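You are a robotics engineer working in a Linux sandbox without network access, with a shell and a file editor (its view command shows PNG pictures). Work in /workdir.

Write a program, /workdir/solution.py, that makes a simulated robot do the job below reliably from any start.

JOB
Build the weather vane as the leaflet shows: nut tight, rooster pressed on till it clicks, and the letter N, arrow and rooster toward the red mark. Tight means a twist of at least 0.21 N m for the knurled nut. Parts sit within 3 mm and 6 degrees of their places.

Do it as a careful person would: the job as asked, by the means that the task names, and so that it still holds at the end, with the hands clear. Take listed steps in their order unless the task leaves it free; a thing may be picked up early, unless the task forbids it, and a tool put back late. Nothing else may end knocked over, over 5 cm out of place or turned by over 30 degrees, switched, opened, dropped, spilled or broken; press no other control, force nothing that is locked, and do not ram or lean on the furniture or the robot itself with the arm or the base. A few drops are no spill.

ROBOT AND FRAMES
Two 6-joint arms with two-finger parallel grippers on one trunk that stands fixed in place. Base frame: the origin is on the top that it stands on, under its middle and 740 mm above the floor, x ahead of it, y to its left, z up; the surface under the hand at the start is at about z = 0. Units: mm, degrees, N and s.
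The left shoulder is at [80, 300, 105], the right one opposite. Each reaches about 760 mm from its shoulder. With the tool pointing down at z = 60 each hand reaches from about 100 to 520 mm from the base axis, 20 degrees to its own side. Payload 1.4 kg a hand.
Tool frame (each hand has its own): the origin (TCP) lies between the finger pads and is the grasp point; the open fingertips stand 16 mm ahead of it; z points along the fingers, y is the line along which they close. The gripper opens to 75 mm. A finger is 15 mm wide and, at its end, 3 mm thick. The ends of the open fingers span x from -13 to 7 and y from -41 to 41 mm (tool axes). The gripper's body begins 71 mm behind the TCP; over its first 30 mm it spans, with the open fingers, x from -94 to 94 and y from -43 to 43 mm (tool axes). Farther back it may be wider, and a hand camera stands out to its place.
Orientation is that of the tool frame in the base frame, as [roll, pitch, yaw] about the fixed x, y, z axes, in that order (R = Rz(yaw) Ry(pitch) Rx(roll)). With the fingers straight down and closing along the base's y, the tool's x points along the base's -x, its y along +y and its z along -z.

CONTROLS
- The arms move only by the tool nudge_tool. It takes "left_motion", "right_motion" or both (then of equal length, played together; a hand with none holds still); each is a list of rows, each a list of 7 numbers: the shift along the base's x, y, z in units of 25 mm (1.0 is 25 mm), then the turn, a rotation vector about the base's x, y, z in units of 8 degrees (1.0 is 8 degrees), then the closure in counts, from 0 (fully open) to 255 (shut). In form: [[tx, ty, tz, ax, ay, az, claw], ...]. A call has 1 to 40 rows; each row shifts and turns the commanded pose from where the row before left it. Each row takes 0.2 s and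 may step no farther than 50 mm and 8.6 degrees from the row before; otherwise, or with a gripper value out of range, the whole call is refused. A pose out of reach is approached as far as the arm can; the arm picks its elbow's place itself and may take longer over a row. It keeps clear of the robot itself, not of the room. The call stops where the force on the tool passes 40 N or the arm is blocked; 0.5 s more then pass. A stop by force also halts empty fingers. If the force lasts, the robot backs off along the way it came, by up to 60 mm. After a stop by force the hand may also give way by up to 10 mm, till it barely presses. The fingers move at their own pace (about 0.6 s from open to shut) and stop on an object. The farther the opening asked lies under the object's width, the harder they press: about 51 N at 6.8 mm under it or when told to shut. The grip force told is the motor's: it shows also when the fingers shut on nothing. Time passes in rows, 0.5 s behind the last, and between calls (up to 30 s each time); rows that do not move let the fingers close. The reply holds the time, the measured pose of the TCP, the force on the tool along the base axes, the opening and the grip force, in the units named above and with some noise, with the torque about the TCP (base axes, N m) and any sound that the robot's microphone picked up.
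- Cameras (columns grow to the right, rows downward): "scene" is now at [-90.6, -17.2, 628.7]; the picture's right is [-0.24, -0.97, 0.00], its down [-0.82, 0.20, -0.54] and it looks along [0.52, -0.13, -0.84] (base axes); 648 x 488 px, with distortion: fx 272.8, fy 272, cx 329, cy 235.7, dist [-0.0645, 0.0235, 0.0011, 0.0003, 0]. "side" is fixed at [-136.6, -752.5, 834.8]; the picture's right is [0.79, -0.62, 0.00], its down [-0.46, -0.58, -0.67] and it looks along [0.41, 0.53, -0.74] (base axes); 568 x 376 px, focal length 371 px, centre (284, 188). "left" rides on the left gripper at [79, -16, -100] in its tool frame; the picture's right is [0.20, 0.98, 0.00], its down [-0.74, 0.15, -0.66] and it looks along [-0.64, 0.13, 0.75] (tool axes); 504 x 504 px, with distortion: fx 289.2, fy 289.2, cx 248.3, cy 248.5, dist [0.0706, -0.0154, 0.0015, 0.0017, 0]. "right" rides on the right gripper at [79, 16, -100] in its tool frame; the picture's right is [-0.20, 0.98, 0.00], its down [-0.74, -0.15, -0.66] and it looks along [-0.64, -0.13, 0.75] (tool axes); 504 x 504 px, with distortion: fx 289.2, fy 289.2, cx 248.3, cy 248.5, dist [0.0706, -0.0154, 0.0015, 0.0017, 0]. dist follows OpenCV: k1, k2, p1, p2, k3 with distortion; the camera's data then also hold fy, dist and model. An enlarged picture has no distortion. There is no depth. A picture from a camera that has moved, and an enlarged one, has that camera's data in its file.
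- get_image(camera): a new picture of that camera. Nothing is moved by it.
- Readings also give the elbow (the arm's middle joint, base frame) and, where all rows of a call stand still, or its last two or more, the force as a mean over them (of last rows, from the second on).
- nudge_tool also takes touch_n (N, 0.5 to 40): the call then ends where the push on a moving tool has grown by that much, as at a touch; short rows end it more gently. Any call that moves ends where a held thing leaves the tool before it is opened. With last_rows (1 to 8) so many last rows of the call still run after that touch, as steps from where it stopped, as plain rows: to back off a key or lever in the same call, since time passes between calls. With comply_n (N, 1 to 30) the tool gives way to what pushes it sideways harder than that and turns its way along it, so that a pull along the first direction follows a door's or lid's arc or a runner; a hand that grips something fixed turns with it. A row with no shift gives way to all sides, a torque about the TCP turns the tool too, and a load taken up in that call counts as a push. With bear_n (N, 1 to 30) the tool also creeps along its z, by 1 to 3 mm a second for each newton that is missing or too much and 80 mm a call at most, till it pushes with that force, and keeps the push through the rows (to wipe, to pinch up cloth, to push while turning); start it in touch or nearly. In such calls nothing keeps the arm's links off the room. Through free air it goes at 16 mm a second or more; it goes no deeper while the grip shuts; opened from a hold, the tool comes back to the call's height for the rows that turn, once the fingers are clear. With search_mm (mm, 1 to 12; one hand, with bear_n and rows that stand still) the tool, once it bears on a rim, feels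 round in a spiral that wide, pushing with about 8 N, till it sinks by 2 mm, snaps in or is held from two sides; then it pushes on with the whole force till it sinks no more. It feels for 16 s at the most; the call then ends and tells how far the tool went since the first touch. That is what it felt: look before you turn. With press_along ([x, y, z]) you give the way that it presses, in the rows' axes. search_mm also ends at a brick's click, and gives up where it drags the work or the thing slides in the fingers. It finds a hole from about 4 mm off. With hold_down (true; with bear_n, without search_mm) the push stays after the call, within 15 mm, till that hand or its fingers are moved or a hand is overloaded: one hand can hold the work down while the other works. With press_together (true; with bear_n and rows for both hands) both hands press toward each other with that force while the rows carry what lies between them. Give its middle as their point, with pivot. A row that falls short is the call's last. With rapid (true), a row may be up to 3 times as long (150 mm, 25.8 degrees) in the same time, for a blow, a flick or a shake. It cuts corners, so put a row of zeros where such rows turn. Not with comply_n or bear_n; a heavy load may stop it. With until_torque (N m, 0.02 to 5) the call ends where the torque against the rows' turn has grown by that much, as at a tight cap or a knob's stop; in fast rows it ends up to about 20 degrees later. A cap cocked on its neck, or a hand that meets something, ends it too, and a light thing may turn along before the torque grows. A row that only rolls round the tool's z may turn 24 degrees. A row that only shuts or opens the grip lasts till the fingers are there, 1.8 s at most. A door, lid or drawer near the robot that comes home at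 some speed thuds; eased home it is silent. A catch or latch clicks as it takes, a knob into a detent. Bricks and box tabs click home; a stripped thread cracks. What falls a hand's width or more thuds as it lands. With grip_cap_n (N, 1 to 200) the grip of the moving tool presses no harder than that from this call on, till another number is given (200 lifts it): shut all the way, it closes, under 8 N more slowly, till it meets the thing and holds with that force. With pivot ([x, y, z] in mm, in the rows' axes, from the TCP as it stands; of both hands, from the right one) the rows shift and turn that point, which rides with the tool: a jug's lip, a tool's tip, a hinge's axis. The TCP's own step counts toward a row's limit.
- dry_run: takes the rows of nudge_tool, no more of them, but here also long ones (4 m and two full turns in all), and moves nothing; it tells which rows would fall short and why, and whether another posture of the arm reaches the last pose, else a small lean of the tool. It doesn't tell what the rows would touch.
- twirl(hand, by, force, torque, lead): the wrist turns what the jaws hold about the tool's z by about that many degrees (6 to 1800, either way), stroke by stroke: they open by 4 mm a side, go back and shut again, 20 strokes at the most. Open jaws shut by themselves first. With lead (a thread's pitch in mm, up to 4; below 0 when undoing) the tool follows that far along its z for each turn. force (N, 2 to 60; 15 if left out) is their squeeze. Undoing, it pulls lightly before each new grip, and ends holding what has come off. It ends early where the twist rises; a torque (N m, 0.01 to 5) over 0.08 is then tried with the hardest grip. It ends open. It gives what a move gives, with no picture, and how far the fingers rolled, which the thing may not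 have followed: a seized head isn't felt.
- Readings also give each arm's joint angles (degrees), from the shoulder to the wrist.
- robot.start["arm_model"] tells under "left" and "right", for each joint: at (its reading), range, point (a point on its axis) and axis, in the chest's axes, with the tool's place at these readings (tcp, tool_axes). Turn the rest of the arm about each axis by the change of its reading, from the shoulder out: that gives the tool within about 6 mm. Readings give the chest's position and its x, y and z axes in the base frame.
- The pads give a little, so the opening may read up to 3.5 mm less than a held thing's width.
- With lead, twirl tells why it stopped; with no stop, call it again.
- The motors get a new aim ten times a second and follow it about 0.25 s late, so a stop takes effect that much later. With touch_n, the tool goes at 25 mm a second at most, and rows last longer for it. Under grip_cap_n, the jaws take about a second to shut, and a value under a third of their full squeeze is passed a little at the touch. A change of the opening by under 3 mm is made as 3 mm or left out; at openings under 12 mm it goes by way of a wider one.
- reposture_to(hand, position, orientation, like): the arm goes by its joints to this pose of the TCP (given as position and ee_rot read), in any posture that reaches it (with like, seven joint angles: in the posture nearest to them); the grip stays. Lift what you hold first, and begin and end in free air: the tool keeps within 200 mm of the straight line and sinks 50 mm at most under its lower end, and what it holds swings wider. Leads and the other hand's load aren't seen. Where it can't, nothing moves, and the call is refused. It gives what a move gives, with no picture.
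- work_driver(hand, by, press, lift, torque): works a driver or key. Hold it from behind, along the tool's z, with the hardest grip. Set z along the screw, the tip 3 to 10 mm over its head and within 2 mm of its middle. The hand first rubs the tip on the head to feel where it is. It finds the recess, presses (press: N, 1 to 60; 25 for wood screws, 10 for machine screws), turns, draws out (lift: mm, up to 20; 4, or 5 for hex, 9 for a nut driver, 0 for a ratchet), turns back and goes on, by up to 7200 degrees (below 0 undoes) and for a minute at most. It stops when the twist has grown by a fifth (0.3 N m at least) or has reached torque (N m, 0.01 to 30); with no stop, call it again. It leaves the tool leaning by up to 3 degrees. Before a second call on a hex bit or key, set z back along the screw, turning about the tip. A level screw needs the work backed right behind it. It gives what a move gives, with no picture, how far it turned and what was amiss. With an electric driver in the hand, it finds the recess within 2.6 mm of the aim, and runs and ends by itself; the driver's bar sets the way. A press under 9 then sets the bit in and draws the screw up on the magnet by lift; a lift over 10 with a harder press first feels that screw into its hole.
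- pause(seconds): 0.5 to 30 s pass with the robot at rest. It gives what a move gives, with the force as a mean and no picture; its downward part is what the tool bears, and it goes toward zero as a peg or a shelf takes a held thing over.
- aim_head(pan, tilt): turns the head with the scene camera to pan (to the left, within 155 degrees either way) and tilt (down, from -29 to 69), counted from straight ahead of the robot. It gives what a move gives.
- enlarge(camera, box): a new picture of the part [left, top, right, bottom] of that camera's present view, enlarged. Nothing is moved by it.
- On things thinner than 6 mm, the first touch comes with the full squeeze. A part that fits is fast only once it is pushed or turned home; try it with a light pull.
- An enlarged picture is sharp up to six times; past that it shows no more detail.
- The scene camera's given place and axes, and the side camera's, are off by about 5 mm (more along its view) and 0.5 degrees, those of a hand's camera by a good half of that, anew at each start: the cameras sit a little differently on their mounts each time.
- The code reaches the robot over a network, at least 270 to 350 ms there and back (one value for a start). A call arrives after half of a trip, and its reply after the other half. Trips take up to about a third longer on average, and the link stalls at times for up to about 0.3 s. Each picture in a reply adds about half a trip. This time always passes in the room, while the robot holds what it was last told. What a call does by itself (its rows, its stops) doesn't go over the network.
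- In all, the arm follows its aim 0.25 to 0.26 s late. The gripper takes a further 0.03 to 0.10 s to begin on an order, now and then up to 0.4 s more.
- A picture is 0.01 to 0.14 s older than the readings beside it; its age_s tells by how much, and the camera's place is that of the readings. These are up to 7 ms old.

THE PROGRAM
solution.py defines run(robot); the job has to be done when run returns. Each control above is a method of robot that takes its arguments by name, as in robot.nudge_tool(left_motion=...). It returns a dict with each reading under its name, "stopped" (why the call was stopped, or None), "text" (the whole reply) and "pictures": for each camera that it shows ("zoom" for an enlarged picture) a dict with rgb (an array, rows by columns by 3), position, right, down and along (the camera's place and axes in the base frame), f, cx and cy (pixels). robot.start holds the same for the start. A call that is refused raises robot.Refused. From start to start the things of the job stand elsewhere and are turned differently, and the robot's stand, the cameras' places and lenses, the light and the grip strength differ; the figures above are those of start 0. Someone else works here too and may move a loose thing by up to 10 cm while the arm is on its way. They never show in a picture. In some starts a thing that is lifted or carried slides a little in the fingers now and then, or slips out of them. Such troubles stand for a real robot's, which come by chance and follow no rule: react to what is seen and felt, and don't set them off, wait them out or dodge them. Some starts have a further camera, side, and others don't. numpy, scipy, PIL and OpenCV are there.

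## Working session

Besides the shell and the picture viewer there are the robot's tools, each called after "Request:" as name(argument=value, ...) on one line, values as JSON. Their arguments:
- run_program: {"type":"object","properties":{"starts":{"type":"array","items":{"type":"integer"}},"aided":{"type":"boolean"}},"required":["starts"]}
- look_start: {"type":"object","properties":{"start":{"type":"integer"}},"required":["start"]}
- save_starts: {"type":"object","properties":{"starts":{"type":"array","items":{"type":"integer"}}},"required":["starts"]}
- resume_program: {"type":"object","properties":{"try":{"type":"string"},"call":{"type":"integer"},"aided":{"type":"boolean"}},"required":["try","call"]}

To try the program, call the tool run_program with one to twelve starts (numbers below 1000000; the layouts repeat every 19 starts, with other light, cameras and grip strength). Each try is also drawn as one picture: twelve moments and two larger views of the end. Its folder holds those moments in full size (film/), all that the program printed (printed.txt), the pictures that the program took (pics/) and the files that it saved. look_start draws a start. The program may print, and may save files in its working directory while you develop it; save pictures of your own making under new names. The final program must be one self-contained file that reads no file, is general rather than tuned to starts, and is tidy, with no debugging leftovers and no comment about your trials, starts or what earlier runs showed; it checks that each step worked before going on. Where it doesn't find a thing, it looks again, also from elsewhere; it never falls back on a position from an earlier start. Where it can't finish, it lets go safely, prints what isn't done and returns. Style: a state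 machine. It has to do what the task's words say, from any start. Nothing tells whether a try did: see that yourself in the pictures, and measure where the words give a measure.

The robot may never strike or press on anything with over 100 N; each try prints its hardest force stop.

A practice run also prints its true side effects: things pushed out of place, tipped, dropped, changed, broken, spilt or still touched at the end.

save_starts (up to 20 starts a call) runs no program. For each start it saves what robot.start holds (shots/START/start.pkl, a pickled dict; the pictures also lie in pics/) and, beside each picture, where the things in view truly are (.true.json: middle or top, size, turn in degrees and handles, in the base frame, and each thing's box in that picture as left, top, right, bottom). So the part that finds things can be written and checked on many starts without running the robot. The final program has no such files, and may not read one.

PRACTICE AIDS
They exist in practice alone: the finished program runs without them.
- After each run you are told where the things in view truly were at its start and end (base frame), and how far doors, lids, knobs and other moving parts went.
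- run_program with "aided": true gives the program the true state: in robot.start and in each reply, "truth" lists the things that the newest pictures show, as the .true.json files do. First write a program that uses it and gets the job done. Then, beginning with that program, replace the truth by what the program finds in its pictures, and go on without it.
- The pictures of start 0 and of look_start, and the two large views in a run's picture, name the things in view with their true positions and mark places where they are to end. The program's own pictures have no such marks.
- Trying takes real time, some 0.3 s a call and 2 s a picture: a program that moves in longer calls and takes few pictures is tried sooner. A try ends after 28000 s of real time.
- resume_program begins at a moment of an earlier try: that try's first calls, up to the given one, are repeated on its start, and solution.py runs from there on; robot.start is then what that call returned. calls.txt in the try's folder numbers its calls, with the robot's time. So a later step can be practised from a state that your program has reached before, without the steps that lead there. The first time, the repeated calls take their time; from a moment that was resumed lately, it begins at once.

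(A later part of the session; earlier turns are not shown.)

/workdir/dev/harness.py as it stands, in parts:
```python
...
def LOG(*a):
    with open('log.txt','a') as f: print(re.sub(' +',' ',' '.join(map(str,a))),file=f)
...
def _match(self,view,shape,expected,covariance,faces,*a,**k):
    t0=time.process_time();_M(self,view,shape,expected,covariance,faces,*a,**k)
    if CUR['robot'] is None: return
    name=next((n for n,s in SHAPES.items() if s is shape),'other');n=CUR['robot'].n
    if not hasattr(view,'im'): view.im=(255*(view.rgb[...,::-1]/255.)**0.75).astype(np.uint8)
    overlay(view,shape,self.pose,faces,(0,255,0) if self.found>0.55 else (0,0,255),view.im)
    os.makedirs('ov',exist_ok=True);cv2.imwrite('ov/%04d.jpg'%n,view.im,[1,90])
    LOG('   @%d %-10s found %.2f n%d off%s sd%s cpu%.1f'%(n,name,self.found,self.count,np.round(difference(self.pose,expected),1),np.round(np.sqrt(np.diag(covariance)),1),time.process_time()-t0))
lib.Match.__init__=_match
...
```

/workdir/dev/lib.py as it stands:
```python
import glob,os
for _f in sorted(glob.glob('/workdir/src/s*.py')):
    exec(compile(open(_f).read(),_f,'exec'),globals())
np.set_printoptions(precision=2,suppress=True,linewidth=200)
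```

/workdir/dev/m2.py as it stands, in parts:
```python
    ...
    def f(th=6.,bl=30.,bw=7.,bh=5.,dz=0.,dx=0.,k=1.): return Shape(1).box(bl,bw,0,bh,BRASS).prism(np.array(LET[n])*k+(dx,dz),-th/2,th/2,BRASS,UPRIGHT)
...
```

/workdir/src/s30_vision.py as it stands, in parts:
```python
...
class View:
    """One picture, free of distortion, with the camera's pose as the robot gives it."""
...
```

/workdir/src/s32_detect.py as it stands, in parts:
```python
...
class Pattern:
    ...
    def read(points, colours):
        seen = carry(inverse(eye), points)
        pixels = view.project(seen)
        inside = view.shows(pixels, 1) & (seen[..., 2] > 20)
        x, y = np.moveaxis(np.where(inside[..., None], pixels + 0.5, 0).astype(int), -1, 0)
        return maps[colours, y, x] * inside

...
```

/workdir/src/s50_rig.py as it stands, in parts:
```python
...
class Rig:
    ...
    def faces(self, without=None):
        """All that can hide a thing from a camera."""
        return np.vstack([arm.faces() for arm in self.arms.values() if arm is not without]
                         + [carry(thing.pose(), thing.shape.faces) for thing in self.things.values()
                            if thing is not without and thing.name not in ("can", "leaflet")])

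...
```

View /workdir/v/a.png

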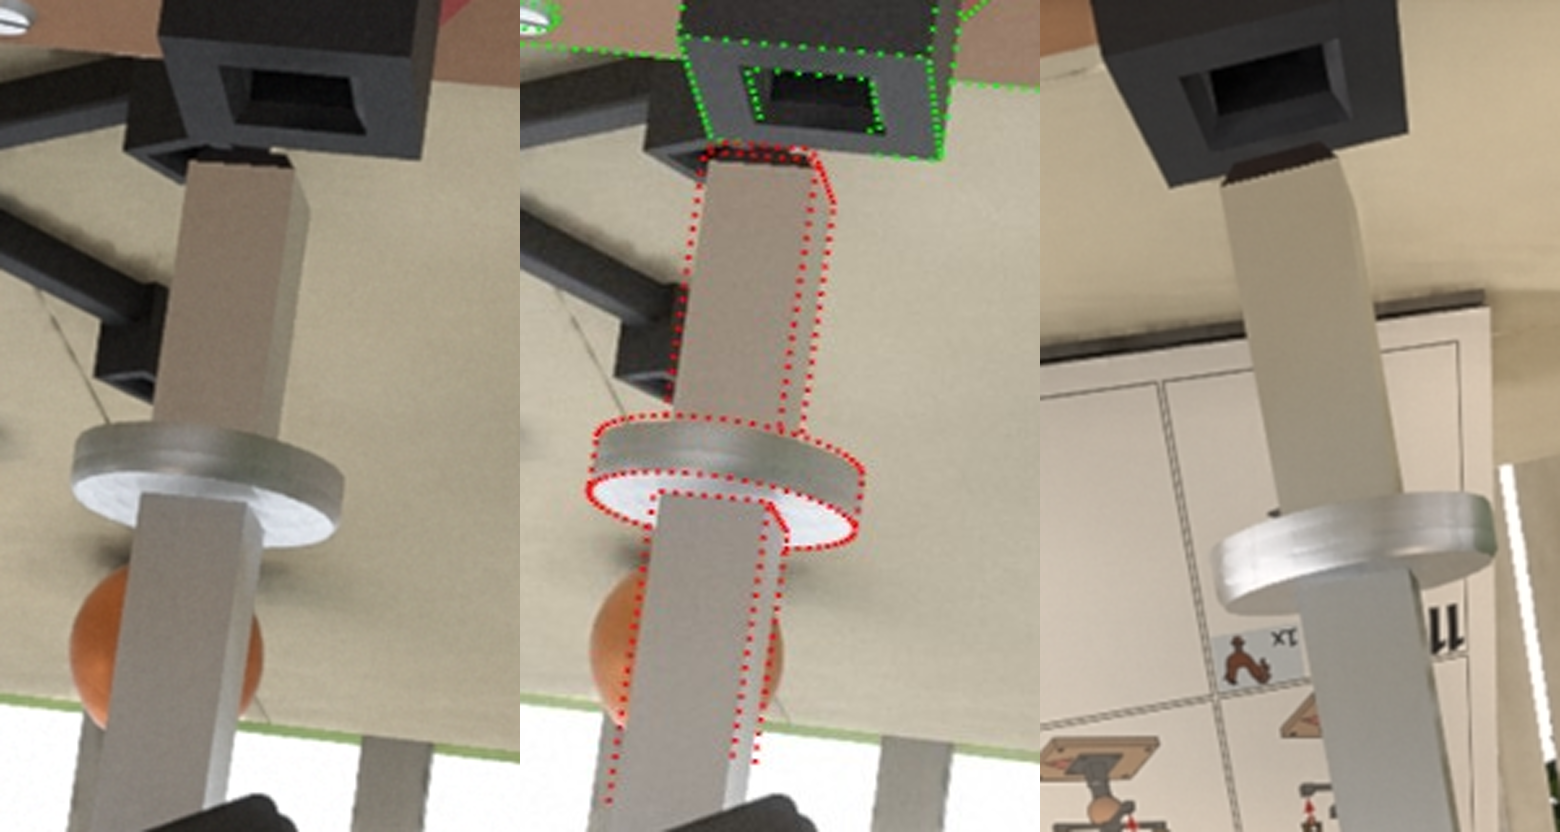

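```bash
cd /workdir && python3 - <<'E'
p='dev/harness.py';s=open(p).read()
s=s.replace('''    LOG('   @%d''','''    if self.count:
        os.makedirs('m',exist_ok=True)
        if not os.path.exists('m/%04d.png'%n): cv2.imwrite('m/%04d.png'%n,view.rgb[...,::-1])
        near=faces[(faces[...,2].min(1)<expected[2,3]+150)].astype(np.float32)
        pickle.dump(dict(focal=view.focal,centre=view.centre,name=name,expected=expected,covariance=covariance,faces=near,pose=self.pose,found=self.found),open('m/%04d_%s.pkl'%(n,name),'wb'))
    if self.count: LOG('   @%d''')
s+='''
def load_match(f):
    d=pickle.load(open(f,'rb'));rgb=cv2.imread(f[:f.rindex('/')+5]+'.png')[...,::-1]
    d['view']=View(dict(right=(1,0,0),down=(0,1,0),along=(0,0,1),position=(0,0,0),f=d['focal'][0],fy=d['focal'][1],cx=d['centre'][0]+.5,cy=d['centre'][1]+.5,rgb=rgb));d['file']=f
    return d
'''
open(p,'w').write(s)
E
cat dev/m1.py | head -50; grep -n "mast" dev/m2.py; sed -n 28,70p dev/oldfit.py
```

```text
from cal15 import *
import inspect
def arc(R,low,high,n=9):
    a=np.linspace(np.arcsin((low-(low+high)/2)/R),np.arcsin((high-(low+high)/2)/R),n)
    return np.c_[R*np.cos(a),(low+high)/2+R*np.sin(a)]
def sleeve(R=14.,H=25.,h=9.,h2=10.5): return Shape(1).lathe([(R,0),(R,H)],BLACK).ring(h2,H,BLACK)
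def small(R=20.,H=32.,h=9.): return Shape(1).lathe(arc(R,0,H,17),COPPER).ring(h,H,COPPER)
def large(R=28.,H=50.,h=9.): return Shape(1).lathe(arc(R,0,H,21),COPPER).ring(h,H,COPPER)
def nut(R=15.3,H=14.,h=4.): return Shape(1).lathe([(R,0),(R,H)],BRASS).ring(h,H,BRASS)
def cross(S=25.,H=24.,rim=15.,w=7.,a0=3.,a1=11.,r0=76.,r1=94.,ew=14.,e0=0.,e1=18.,hl=12.5,hw=8.5):
    s=Shape(1).box(S,S,0,H,BLACK).mark(rectangle(rim,rim),H,BLACK)
    for k in range(4):
        F=pose(rz(90*k))
        s.box(r0-S/2,w,a0,a1,BLACK,(r0+S/2)/2,frame=F).box(r1-r0,ew,e0,e1,BLACK,(r0+r1)/2,frame=F).mark(rectangle(hl,hw,(r0+r1)/2),e1,BLACK,F)
    return s
def arrow(R=11.,H=31.,bl=22.,bw=14.5,T=46.,hl=16.5,hw=8.5,s0=21.,s1=27.5,sw=7.,x0=92.,x1=135.,hh=16.,zc=24.3,th=3.,t0=64.,t1=77.,t2=122.,t3=106.,tt=18.5,tn=3.5):
    s=Shape(1).lathe([(R,0),(R,H)],BLACK).box(bl,bw,H,T,BLACK).mark(rectangle(hl,hw),T,BLACK)
    s.box(x0-R,sw,s0,s1,BLACK,(x0+R)/2).box(t0-R,sw,s0,s1,BLACK,-(t0+R)/2)
    s.prism([(x0,zc-hh),(x1,zc),(x0,zc+hh)],-th/2,th/2,BLACK,UPRIGHT)
    s.prism([(-t0,zc+tn),(-t1,zc+tt),(-t2,zc+tt),(-t3,zc),(-t2,zc-tt),(-t1,zc-tt),(-t0,zc-tn)],-th/2,th/2,BLACK,UPRIGHT)
    return s
def mast(R=14.,C=5.,S=12.,H=128.,r=4.,T=147.5,p=3.,P=173.,q=1.5,Q=176.):
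    return Shape(1).lathe([(R,0),(R,C)],STEEL).box(S,S,C,H,STEEL).lathe([(r,H+3),(r,T)],STEEL).lathe([(p,T),(p,P),(q,Q)],STEEL)
def dflt(f): return {k:v.default for k,v in inspect.signature(f).parameters.items()}
log=pickle.load(open('../runs/006_start15/log.pkl','rb'))
def getobs(sh,name,idx,z=0,off=(0,0,0),yaws=(0,),ctx=[]):
    obs=[]
    for i in idx:
        v,C=cam15(log[i]);t=log[i][4][name];h=log[i][1];best=(0,)
        Ci=inverse(C);oth=[(finger0(75,s),inverse(v.given)@readpose(log[i][3],h)) for s in (1,-1)]
        for yaw in yaws:
            W=Ci@tpose(t)@pose(rz(yaw))@shift(off[0],off[1],z)
            s,sc=best_shift(v,edges_of(v,[(sh,W)],oth),12*v.focal[0]/W[2,3])
            if sc>best[0]: best=(sc,s,W)
        sc,s,W=best;u=v.project(W[:3,3]);W=pose(from_rotvec(np.cross(unit(v.ray(u)),unit(v.ray(u+s)))/DEG))@W
        x,_,e=fit(lambda x:[(v,[(sh,moved(W,x))],oth)],np.zeros(6),np.zeros(6),info(5,5,5,.7,.7,.7),(3,2,1))
        obs.append([v,moved(W,x),oth,(3,3,1,.3,.3,.3)])
    return obs
if __name__=='__main__':
    ims=[]
    for f,name,idx,fixed,kw in ((sleeve,'spacer sleeve',(0,1,2),['R','h'],{}),(small,'small copper ball',(3,4,5),['R'],{}),(large,'large copper ball',(6,7,8),['R'],{}),(nut,'knurled nut',(18,19,20),['H'],{}),
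        (cross,'compass cross',range(9,18),['r1','H'],{}),(arrow,'vane arrow',range(37,43),['T','t2'],dict(off=(-6,0,0),yaws=(0,180))),(mast,'vane mast',range(32,37),['S','R','Q'],dict(z=43))):
        p=dflt(f);obs=getobs(f(**p),name,idx,**kw);print(name)
        p=dimfit(f,p,obs,[k for k in p if k not in fixed],rounds=4)
        ims+=[fitto(draw(o[0],[(f(**p),o[1])],o[2],1,crop=30),480) for o in obs]
    mont(ims[:12],'../v/a.png',4);mont(ims[12:21],'../v/b.png',3);mont(ims[21:],'../v/c.png',4)
def fit(layout, start, mean, information, reaches=(4.0, 1.5), worth=25):
    """Adjusts parameters until the shapes' edges lie on the pictures' edges.

    layout(x) lists, for each picture, (view, things, others) with poses in the camera's frame; mean and information
    state what is known beforehand; reaches are the search distances in mm of successive rounds. Returns the
    parameters, their information, and for each picture and thing its Edges with the support that they found.
    """
    x = np.array(start, float)
    for reach in reaches:
        scenes = layout(x)
        edges = [e for scene in scenes for e in edges_of(*scene)]
        base = [where for _, things, _ in scenes for _, where in things]
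        motion = np.zeros((len(edges), 6, len(x)))
        for k, step in enumerate(np.eye(len(x)) * 1e-3):
            for n, where in enumerate(w for _, things, _ in layout(x + step) for _, w in things):
                spin = where[:3, :3] @ base[n][:3, :3].T
                motion[n, :, k] = np.r_[where[:3, 3] - base[n][:3, 3], spin[[2, 0, 1], [1, 2, 0]] / DEG] * 1e3
        used = [n for n, e in enumerate(edges) if len(e.points) >= 6]
        for n in used:
            edges[n].reach = float(np.clip(reach * edges[n].scale, 3, 40))
            edges[n].search(edges[n].reach)
        origin = x
        for share in (0.6, 0.6, 0.45, 0.45, 0.3, 0.3, 0.2, 0.2, 0.2):
            total, drive = information.copy(), information @ (mean - x)
            for n in used:
                e = edges[n]
                miss, weight, slope = e.pull(moved(base[n], motion[n] @ (x - origin)), max(e.reach * share, 0.8))
                noise = np.hypot(0.4, 0.12 * e.scale)
                weight = weight * min(1, worth / (weight.sum() + 1e-9)) / noise ** 2
                slope = slope @ motion[n]
                total += slope.T @ (slope * weight[:, None])
                drive += slope.T @ (weight * miss)
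            x = x + np.linalg.solve(total, drive)
    for n, e in enumerate(edges):
        e.found = e.support(moved(base[n], motion[n] @ (x - origin))) if n in used else 0.0
    return x, total, edges
```

```bash
cd /workdir && ls -la . src dev runs | head -120 && wc -l src/*.py dev/*.py
```

```text
.:
total 48
drwxr-xr-x  9 agent agent 4096 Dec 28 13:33 .
drwxr-xr-x 22 root  root  4096 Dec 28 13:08 ..
drwxr-xr-x  3 agent agent 4096 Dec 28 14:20 dev
-rw-r--r--  1 agent agent  781 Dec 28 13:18 mont.py
drwxr-xr-x  2 agent agent 4096 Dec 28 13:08 pics
drwxr-xr-x 11 agent agent 4096 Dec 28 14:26 runs
drwxr-xr-x 21 agent agent 4096 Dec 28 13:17 shots
-rw-r--r--  1 agent agent 1059 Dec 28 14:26 solution.py
drwxr-xr-x  2 agent agent 4096 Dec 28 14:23 src
drwxr-xr-x  3 agent agent 4096 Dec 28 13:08 start0
drwxr-xr-x  2 agent agent 4096 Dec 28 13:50 v

dev:
total 128
drwxr-xr-x 3 agent agent 4096 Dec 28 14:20 .
drwxr-xr-x 9 agent agent 4096 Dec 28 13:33 ..
drwxr-xr-x 2 agent agent 4096 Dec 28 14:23 __pycache__
-rw-r--r-- 1 agent agent  425 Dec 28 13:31 bp.py
-rw-r--r-- 1 agent agent 1080 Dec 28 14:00 c1.py
-rw-r--r-- 1 agent agent 1684 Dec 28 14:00 c2.py
-rw-r--r-- 1 agent agent  887 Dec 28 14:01 c3.py
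-rw-r--r-- 1 agent agent 1742 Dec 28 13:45 cal15.py
-rw-r--r-- 1 agent agent 5007 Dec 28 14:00 devrob.py
-rw-r--r-- 1 agent agent 3428 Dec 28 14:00 dv.py
-rw-r--r-- 1 agent agent  660 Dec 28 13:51 f1.py
-rw-r--r-- 1 agent agent 1763 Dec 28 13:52 f2.py
-rw-r--r-- 1 agent agent  384 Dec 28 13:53 f3.py
-rw-r--r-- 1 agent agent 3546 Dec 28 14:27 harness.py
-rw-r--r-- 1 agent agent 2121 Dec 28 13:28 kin.py
-rw-r--r-- 1 agent agent  182 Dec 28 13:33 lib.py
-rw-r--r-- 1 agent agent 3310 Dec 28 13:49 m1.py
-rw-r--r-- 1 agent agent 3214 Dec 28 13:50 m2.py
-rw-r--r-- 1 agent agent 1776 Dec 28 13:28 mv.py
-rw-r--r-- 1 agent agent 3675 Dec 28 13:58 oldfit.py
-rw-r--r-- 1 agent agent  958 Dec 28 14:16 p1.py
-rw-r--r-- 1 agent agent 1197 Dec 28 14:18 p2.py
-rw-r--r-- 1 agent agent 1585 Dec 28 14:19 p3.py
-rw-r--r-- 1 agent agent 1891 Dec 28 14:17 sim.py
-rw-r--r-- 1 agent agent  847 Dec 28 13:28 t1.py
-rw-r--r-- 1 agent agent 2388 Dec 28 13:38 t2.py
-rw-r--r-- 1 agent agent 1600 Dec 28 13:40 t3.py
-rw-r--r-- 1 agent agent  425 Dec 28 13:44 t4.py
-rw-r--r-- 1 agent agent  763 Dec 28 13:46 t5.py
-rw-r--r-- 1 agent agent 2034 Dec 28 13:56 t6.py
-rw-r--r-- 1 agent agent 1334 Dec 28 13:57 t7.py

runs:
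total 44
drwxr-xr-x 11 agent agent 4096 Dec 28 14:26 .
drwxr-xr-x  9 agent agent 4096 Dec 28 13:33 ..
drwxr-xr-x  4 agent agent 4096 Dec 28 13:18 002_start7
drwxr-xr-x  4 agent agent 4096 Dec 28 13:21 003_start7
drwxr-xr-x  4 agent agent 4096 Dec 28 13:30 004_start7
drwxr-xr-x  4 agent agent 4096 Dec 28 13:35 005_start10
drwxr-xr-x  4 agent agent 4096 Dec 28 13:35 005_start15
drwxr-xr-x  4 agent agent 4096 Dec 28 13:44 006_start15
drwxr-xr-x  5 agent agent 4096 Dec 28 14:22 007_start9
drwxr-xr-x  3 agent agent 4096 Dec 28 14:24 008_start9
drwxr-xr-x  5 agent agent 4096 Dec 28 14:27 009_start9

src:
total 108
drwxr-xr-x 2 agent agent  4096 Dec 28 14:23 .
drwxr-xr-x 9 agent agent  4096 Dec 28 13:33 ..
-rw-r--r-- 1 agent agent   294 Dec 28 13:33 s00_head.py
-rw-r--r-- 1 agent agent  4657 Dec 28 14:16 s10_geom.py
-rw-r--r-- 1 agent agent 11295 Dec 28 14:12 s20_shape.py
-rw-r--r-- 1 agent agent  6662 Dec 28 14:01 s25_parts.py
-rw-r--r-- 1 agent agent 12759 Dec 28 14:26 s30_vision.py
-rw-r--r-- 1 agent agent  7176 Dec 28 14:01 s32_detect.py
-rw-r--r-- 1 agent agent  8882 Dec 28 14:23 s35_belief.py
-rw-r--r-- 1 agent agent  5798 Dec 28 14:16 s40_plan.py
-rw-r--r-- 1 agent agent  7833 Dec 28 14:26 s50_rig.py
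-rw-r--r-- 1 agent agent  6656 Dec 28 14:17 s55_grips.py
-rw-r--r-- 1 agent agent  6369 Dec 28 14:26 s60_skills.py
    16 src/s00_head.py
   153 src/s10_geom.py
   215 src/s20_shape.py
   124 src/s25_parts.py
   218 src/s30_vision.py
   114 src/s32_detect.py
   194 src/s35_belief.py
   111 src/s40_plan.py
   153 src/s50_rig.py
   120 src/s55_grips.py
   135 src/s60_skills.py
     8 dev/bp.py
    17 dev/c1.py
    22 dev/c2.py
    13 dev/c3.py
    29 dev/cal15.py
    90 dev/devrob.py
    63 dev/dv.py
    11 dev/f1.py
    34 dev/f2.py
     6 dev/f3.py
    55 dev/harness.py
    50 dev/kin.py
     4 dev/lib.py
    46 dev/m1.py
    31 dev/m2.py
    36 dev/mv.py
    65 dev/oldfit.py
    18 dev/p1.py
    20 dev/p2.py
    28 dev/p3.py
    29 dev/sim.py
    17 dev/t1.py
    39 dev/t2.py
    30 dev/t3.py
     7 dev/t4.py
    12 dev/t5.py
    35 dev/t6.py
    19 dev/t7.py
  2387 total
```

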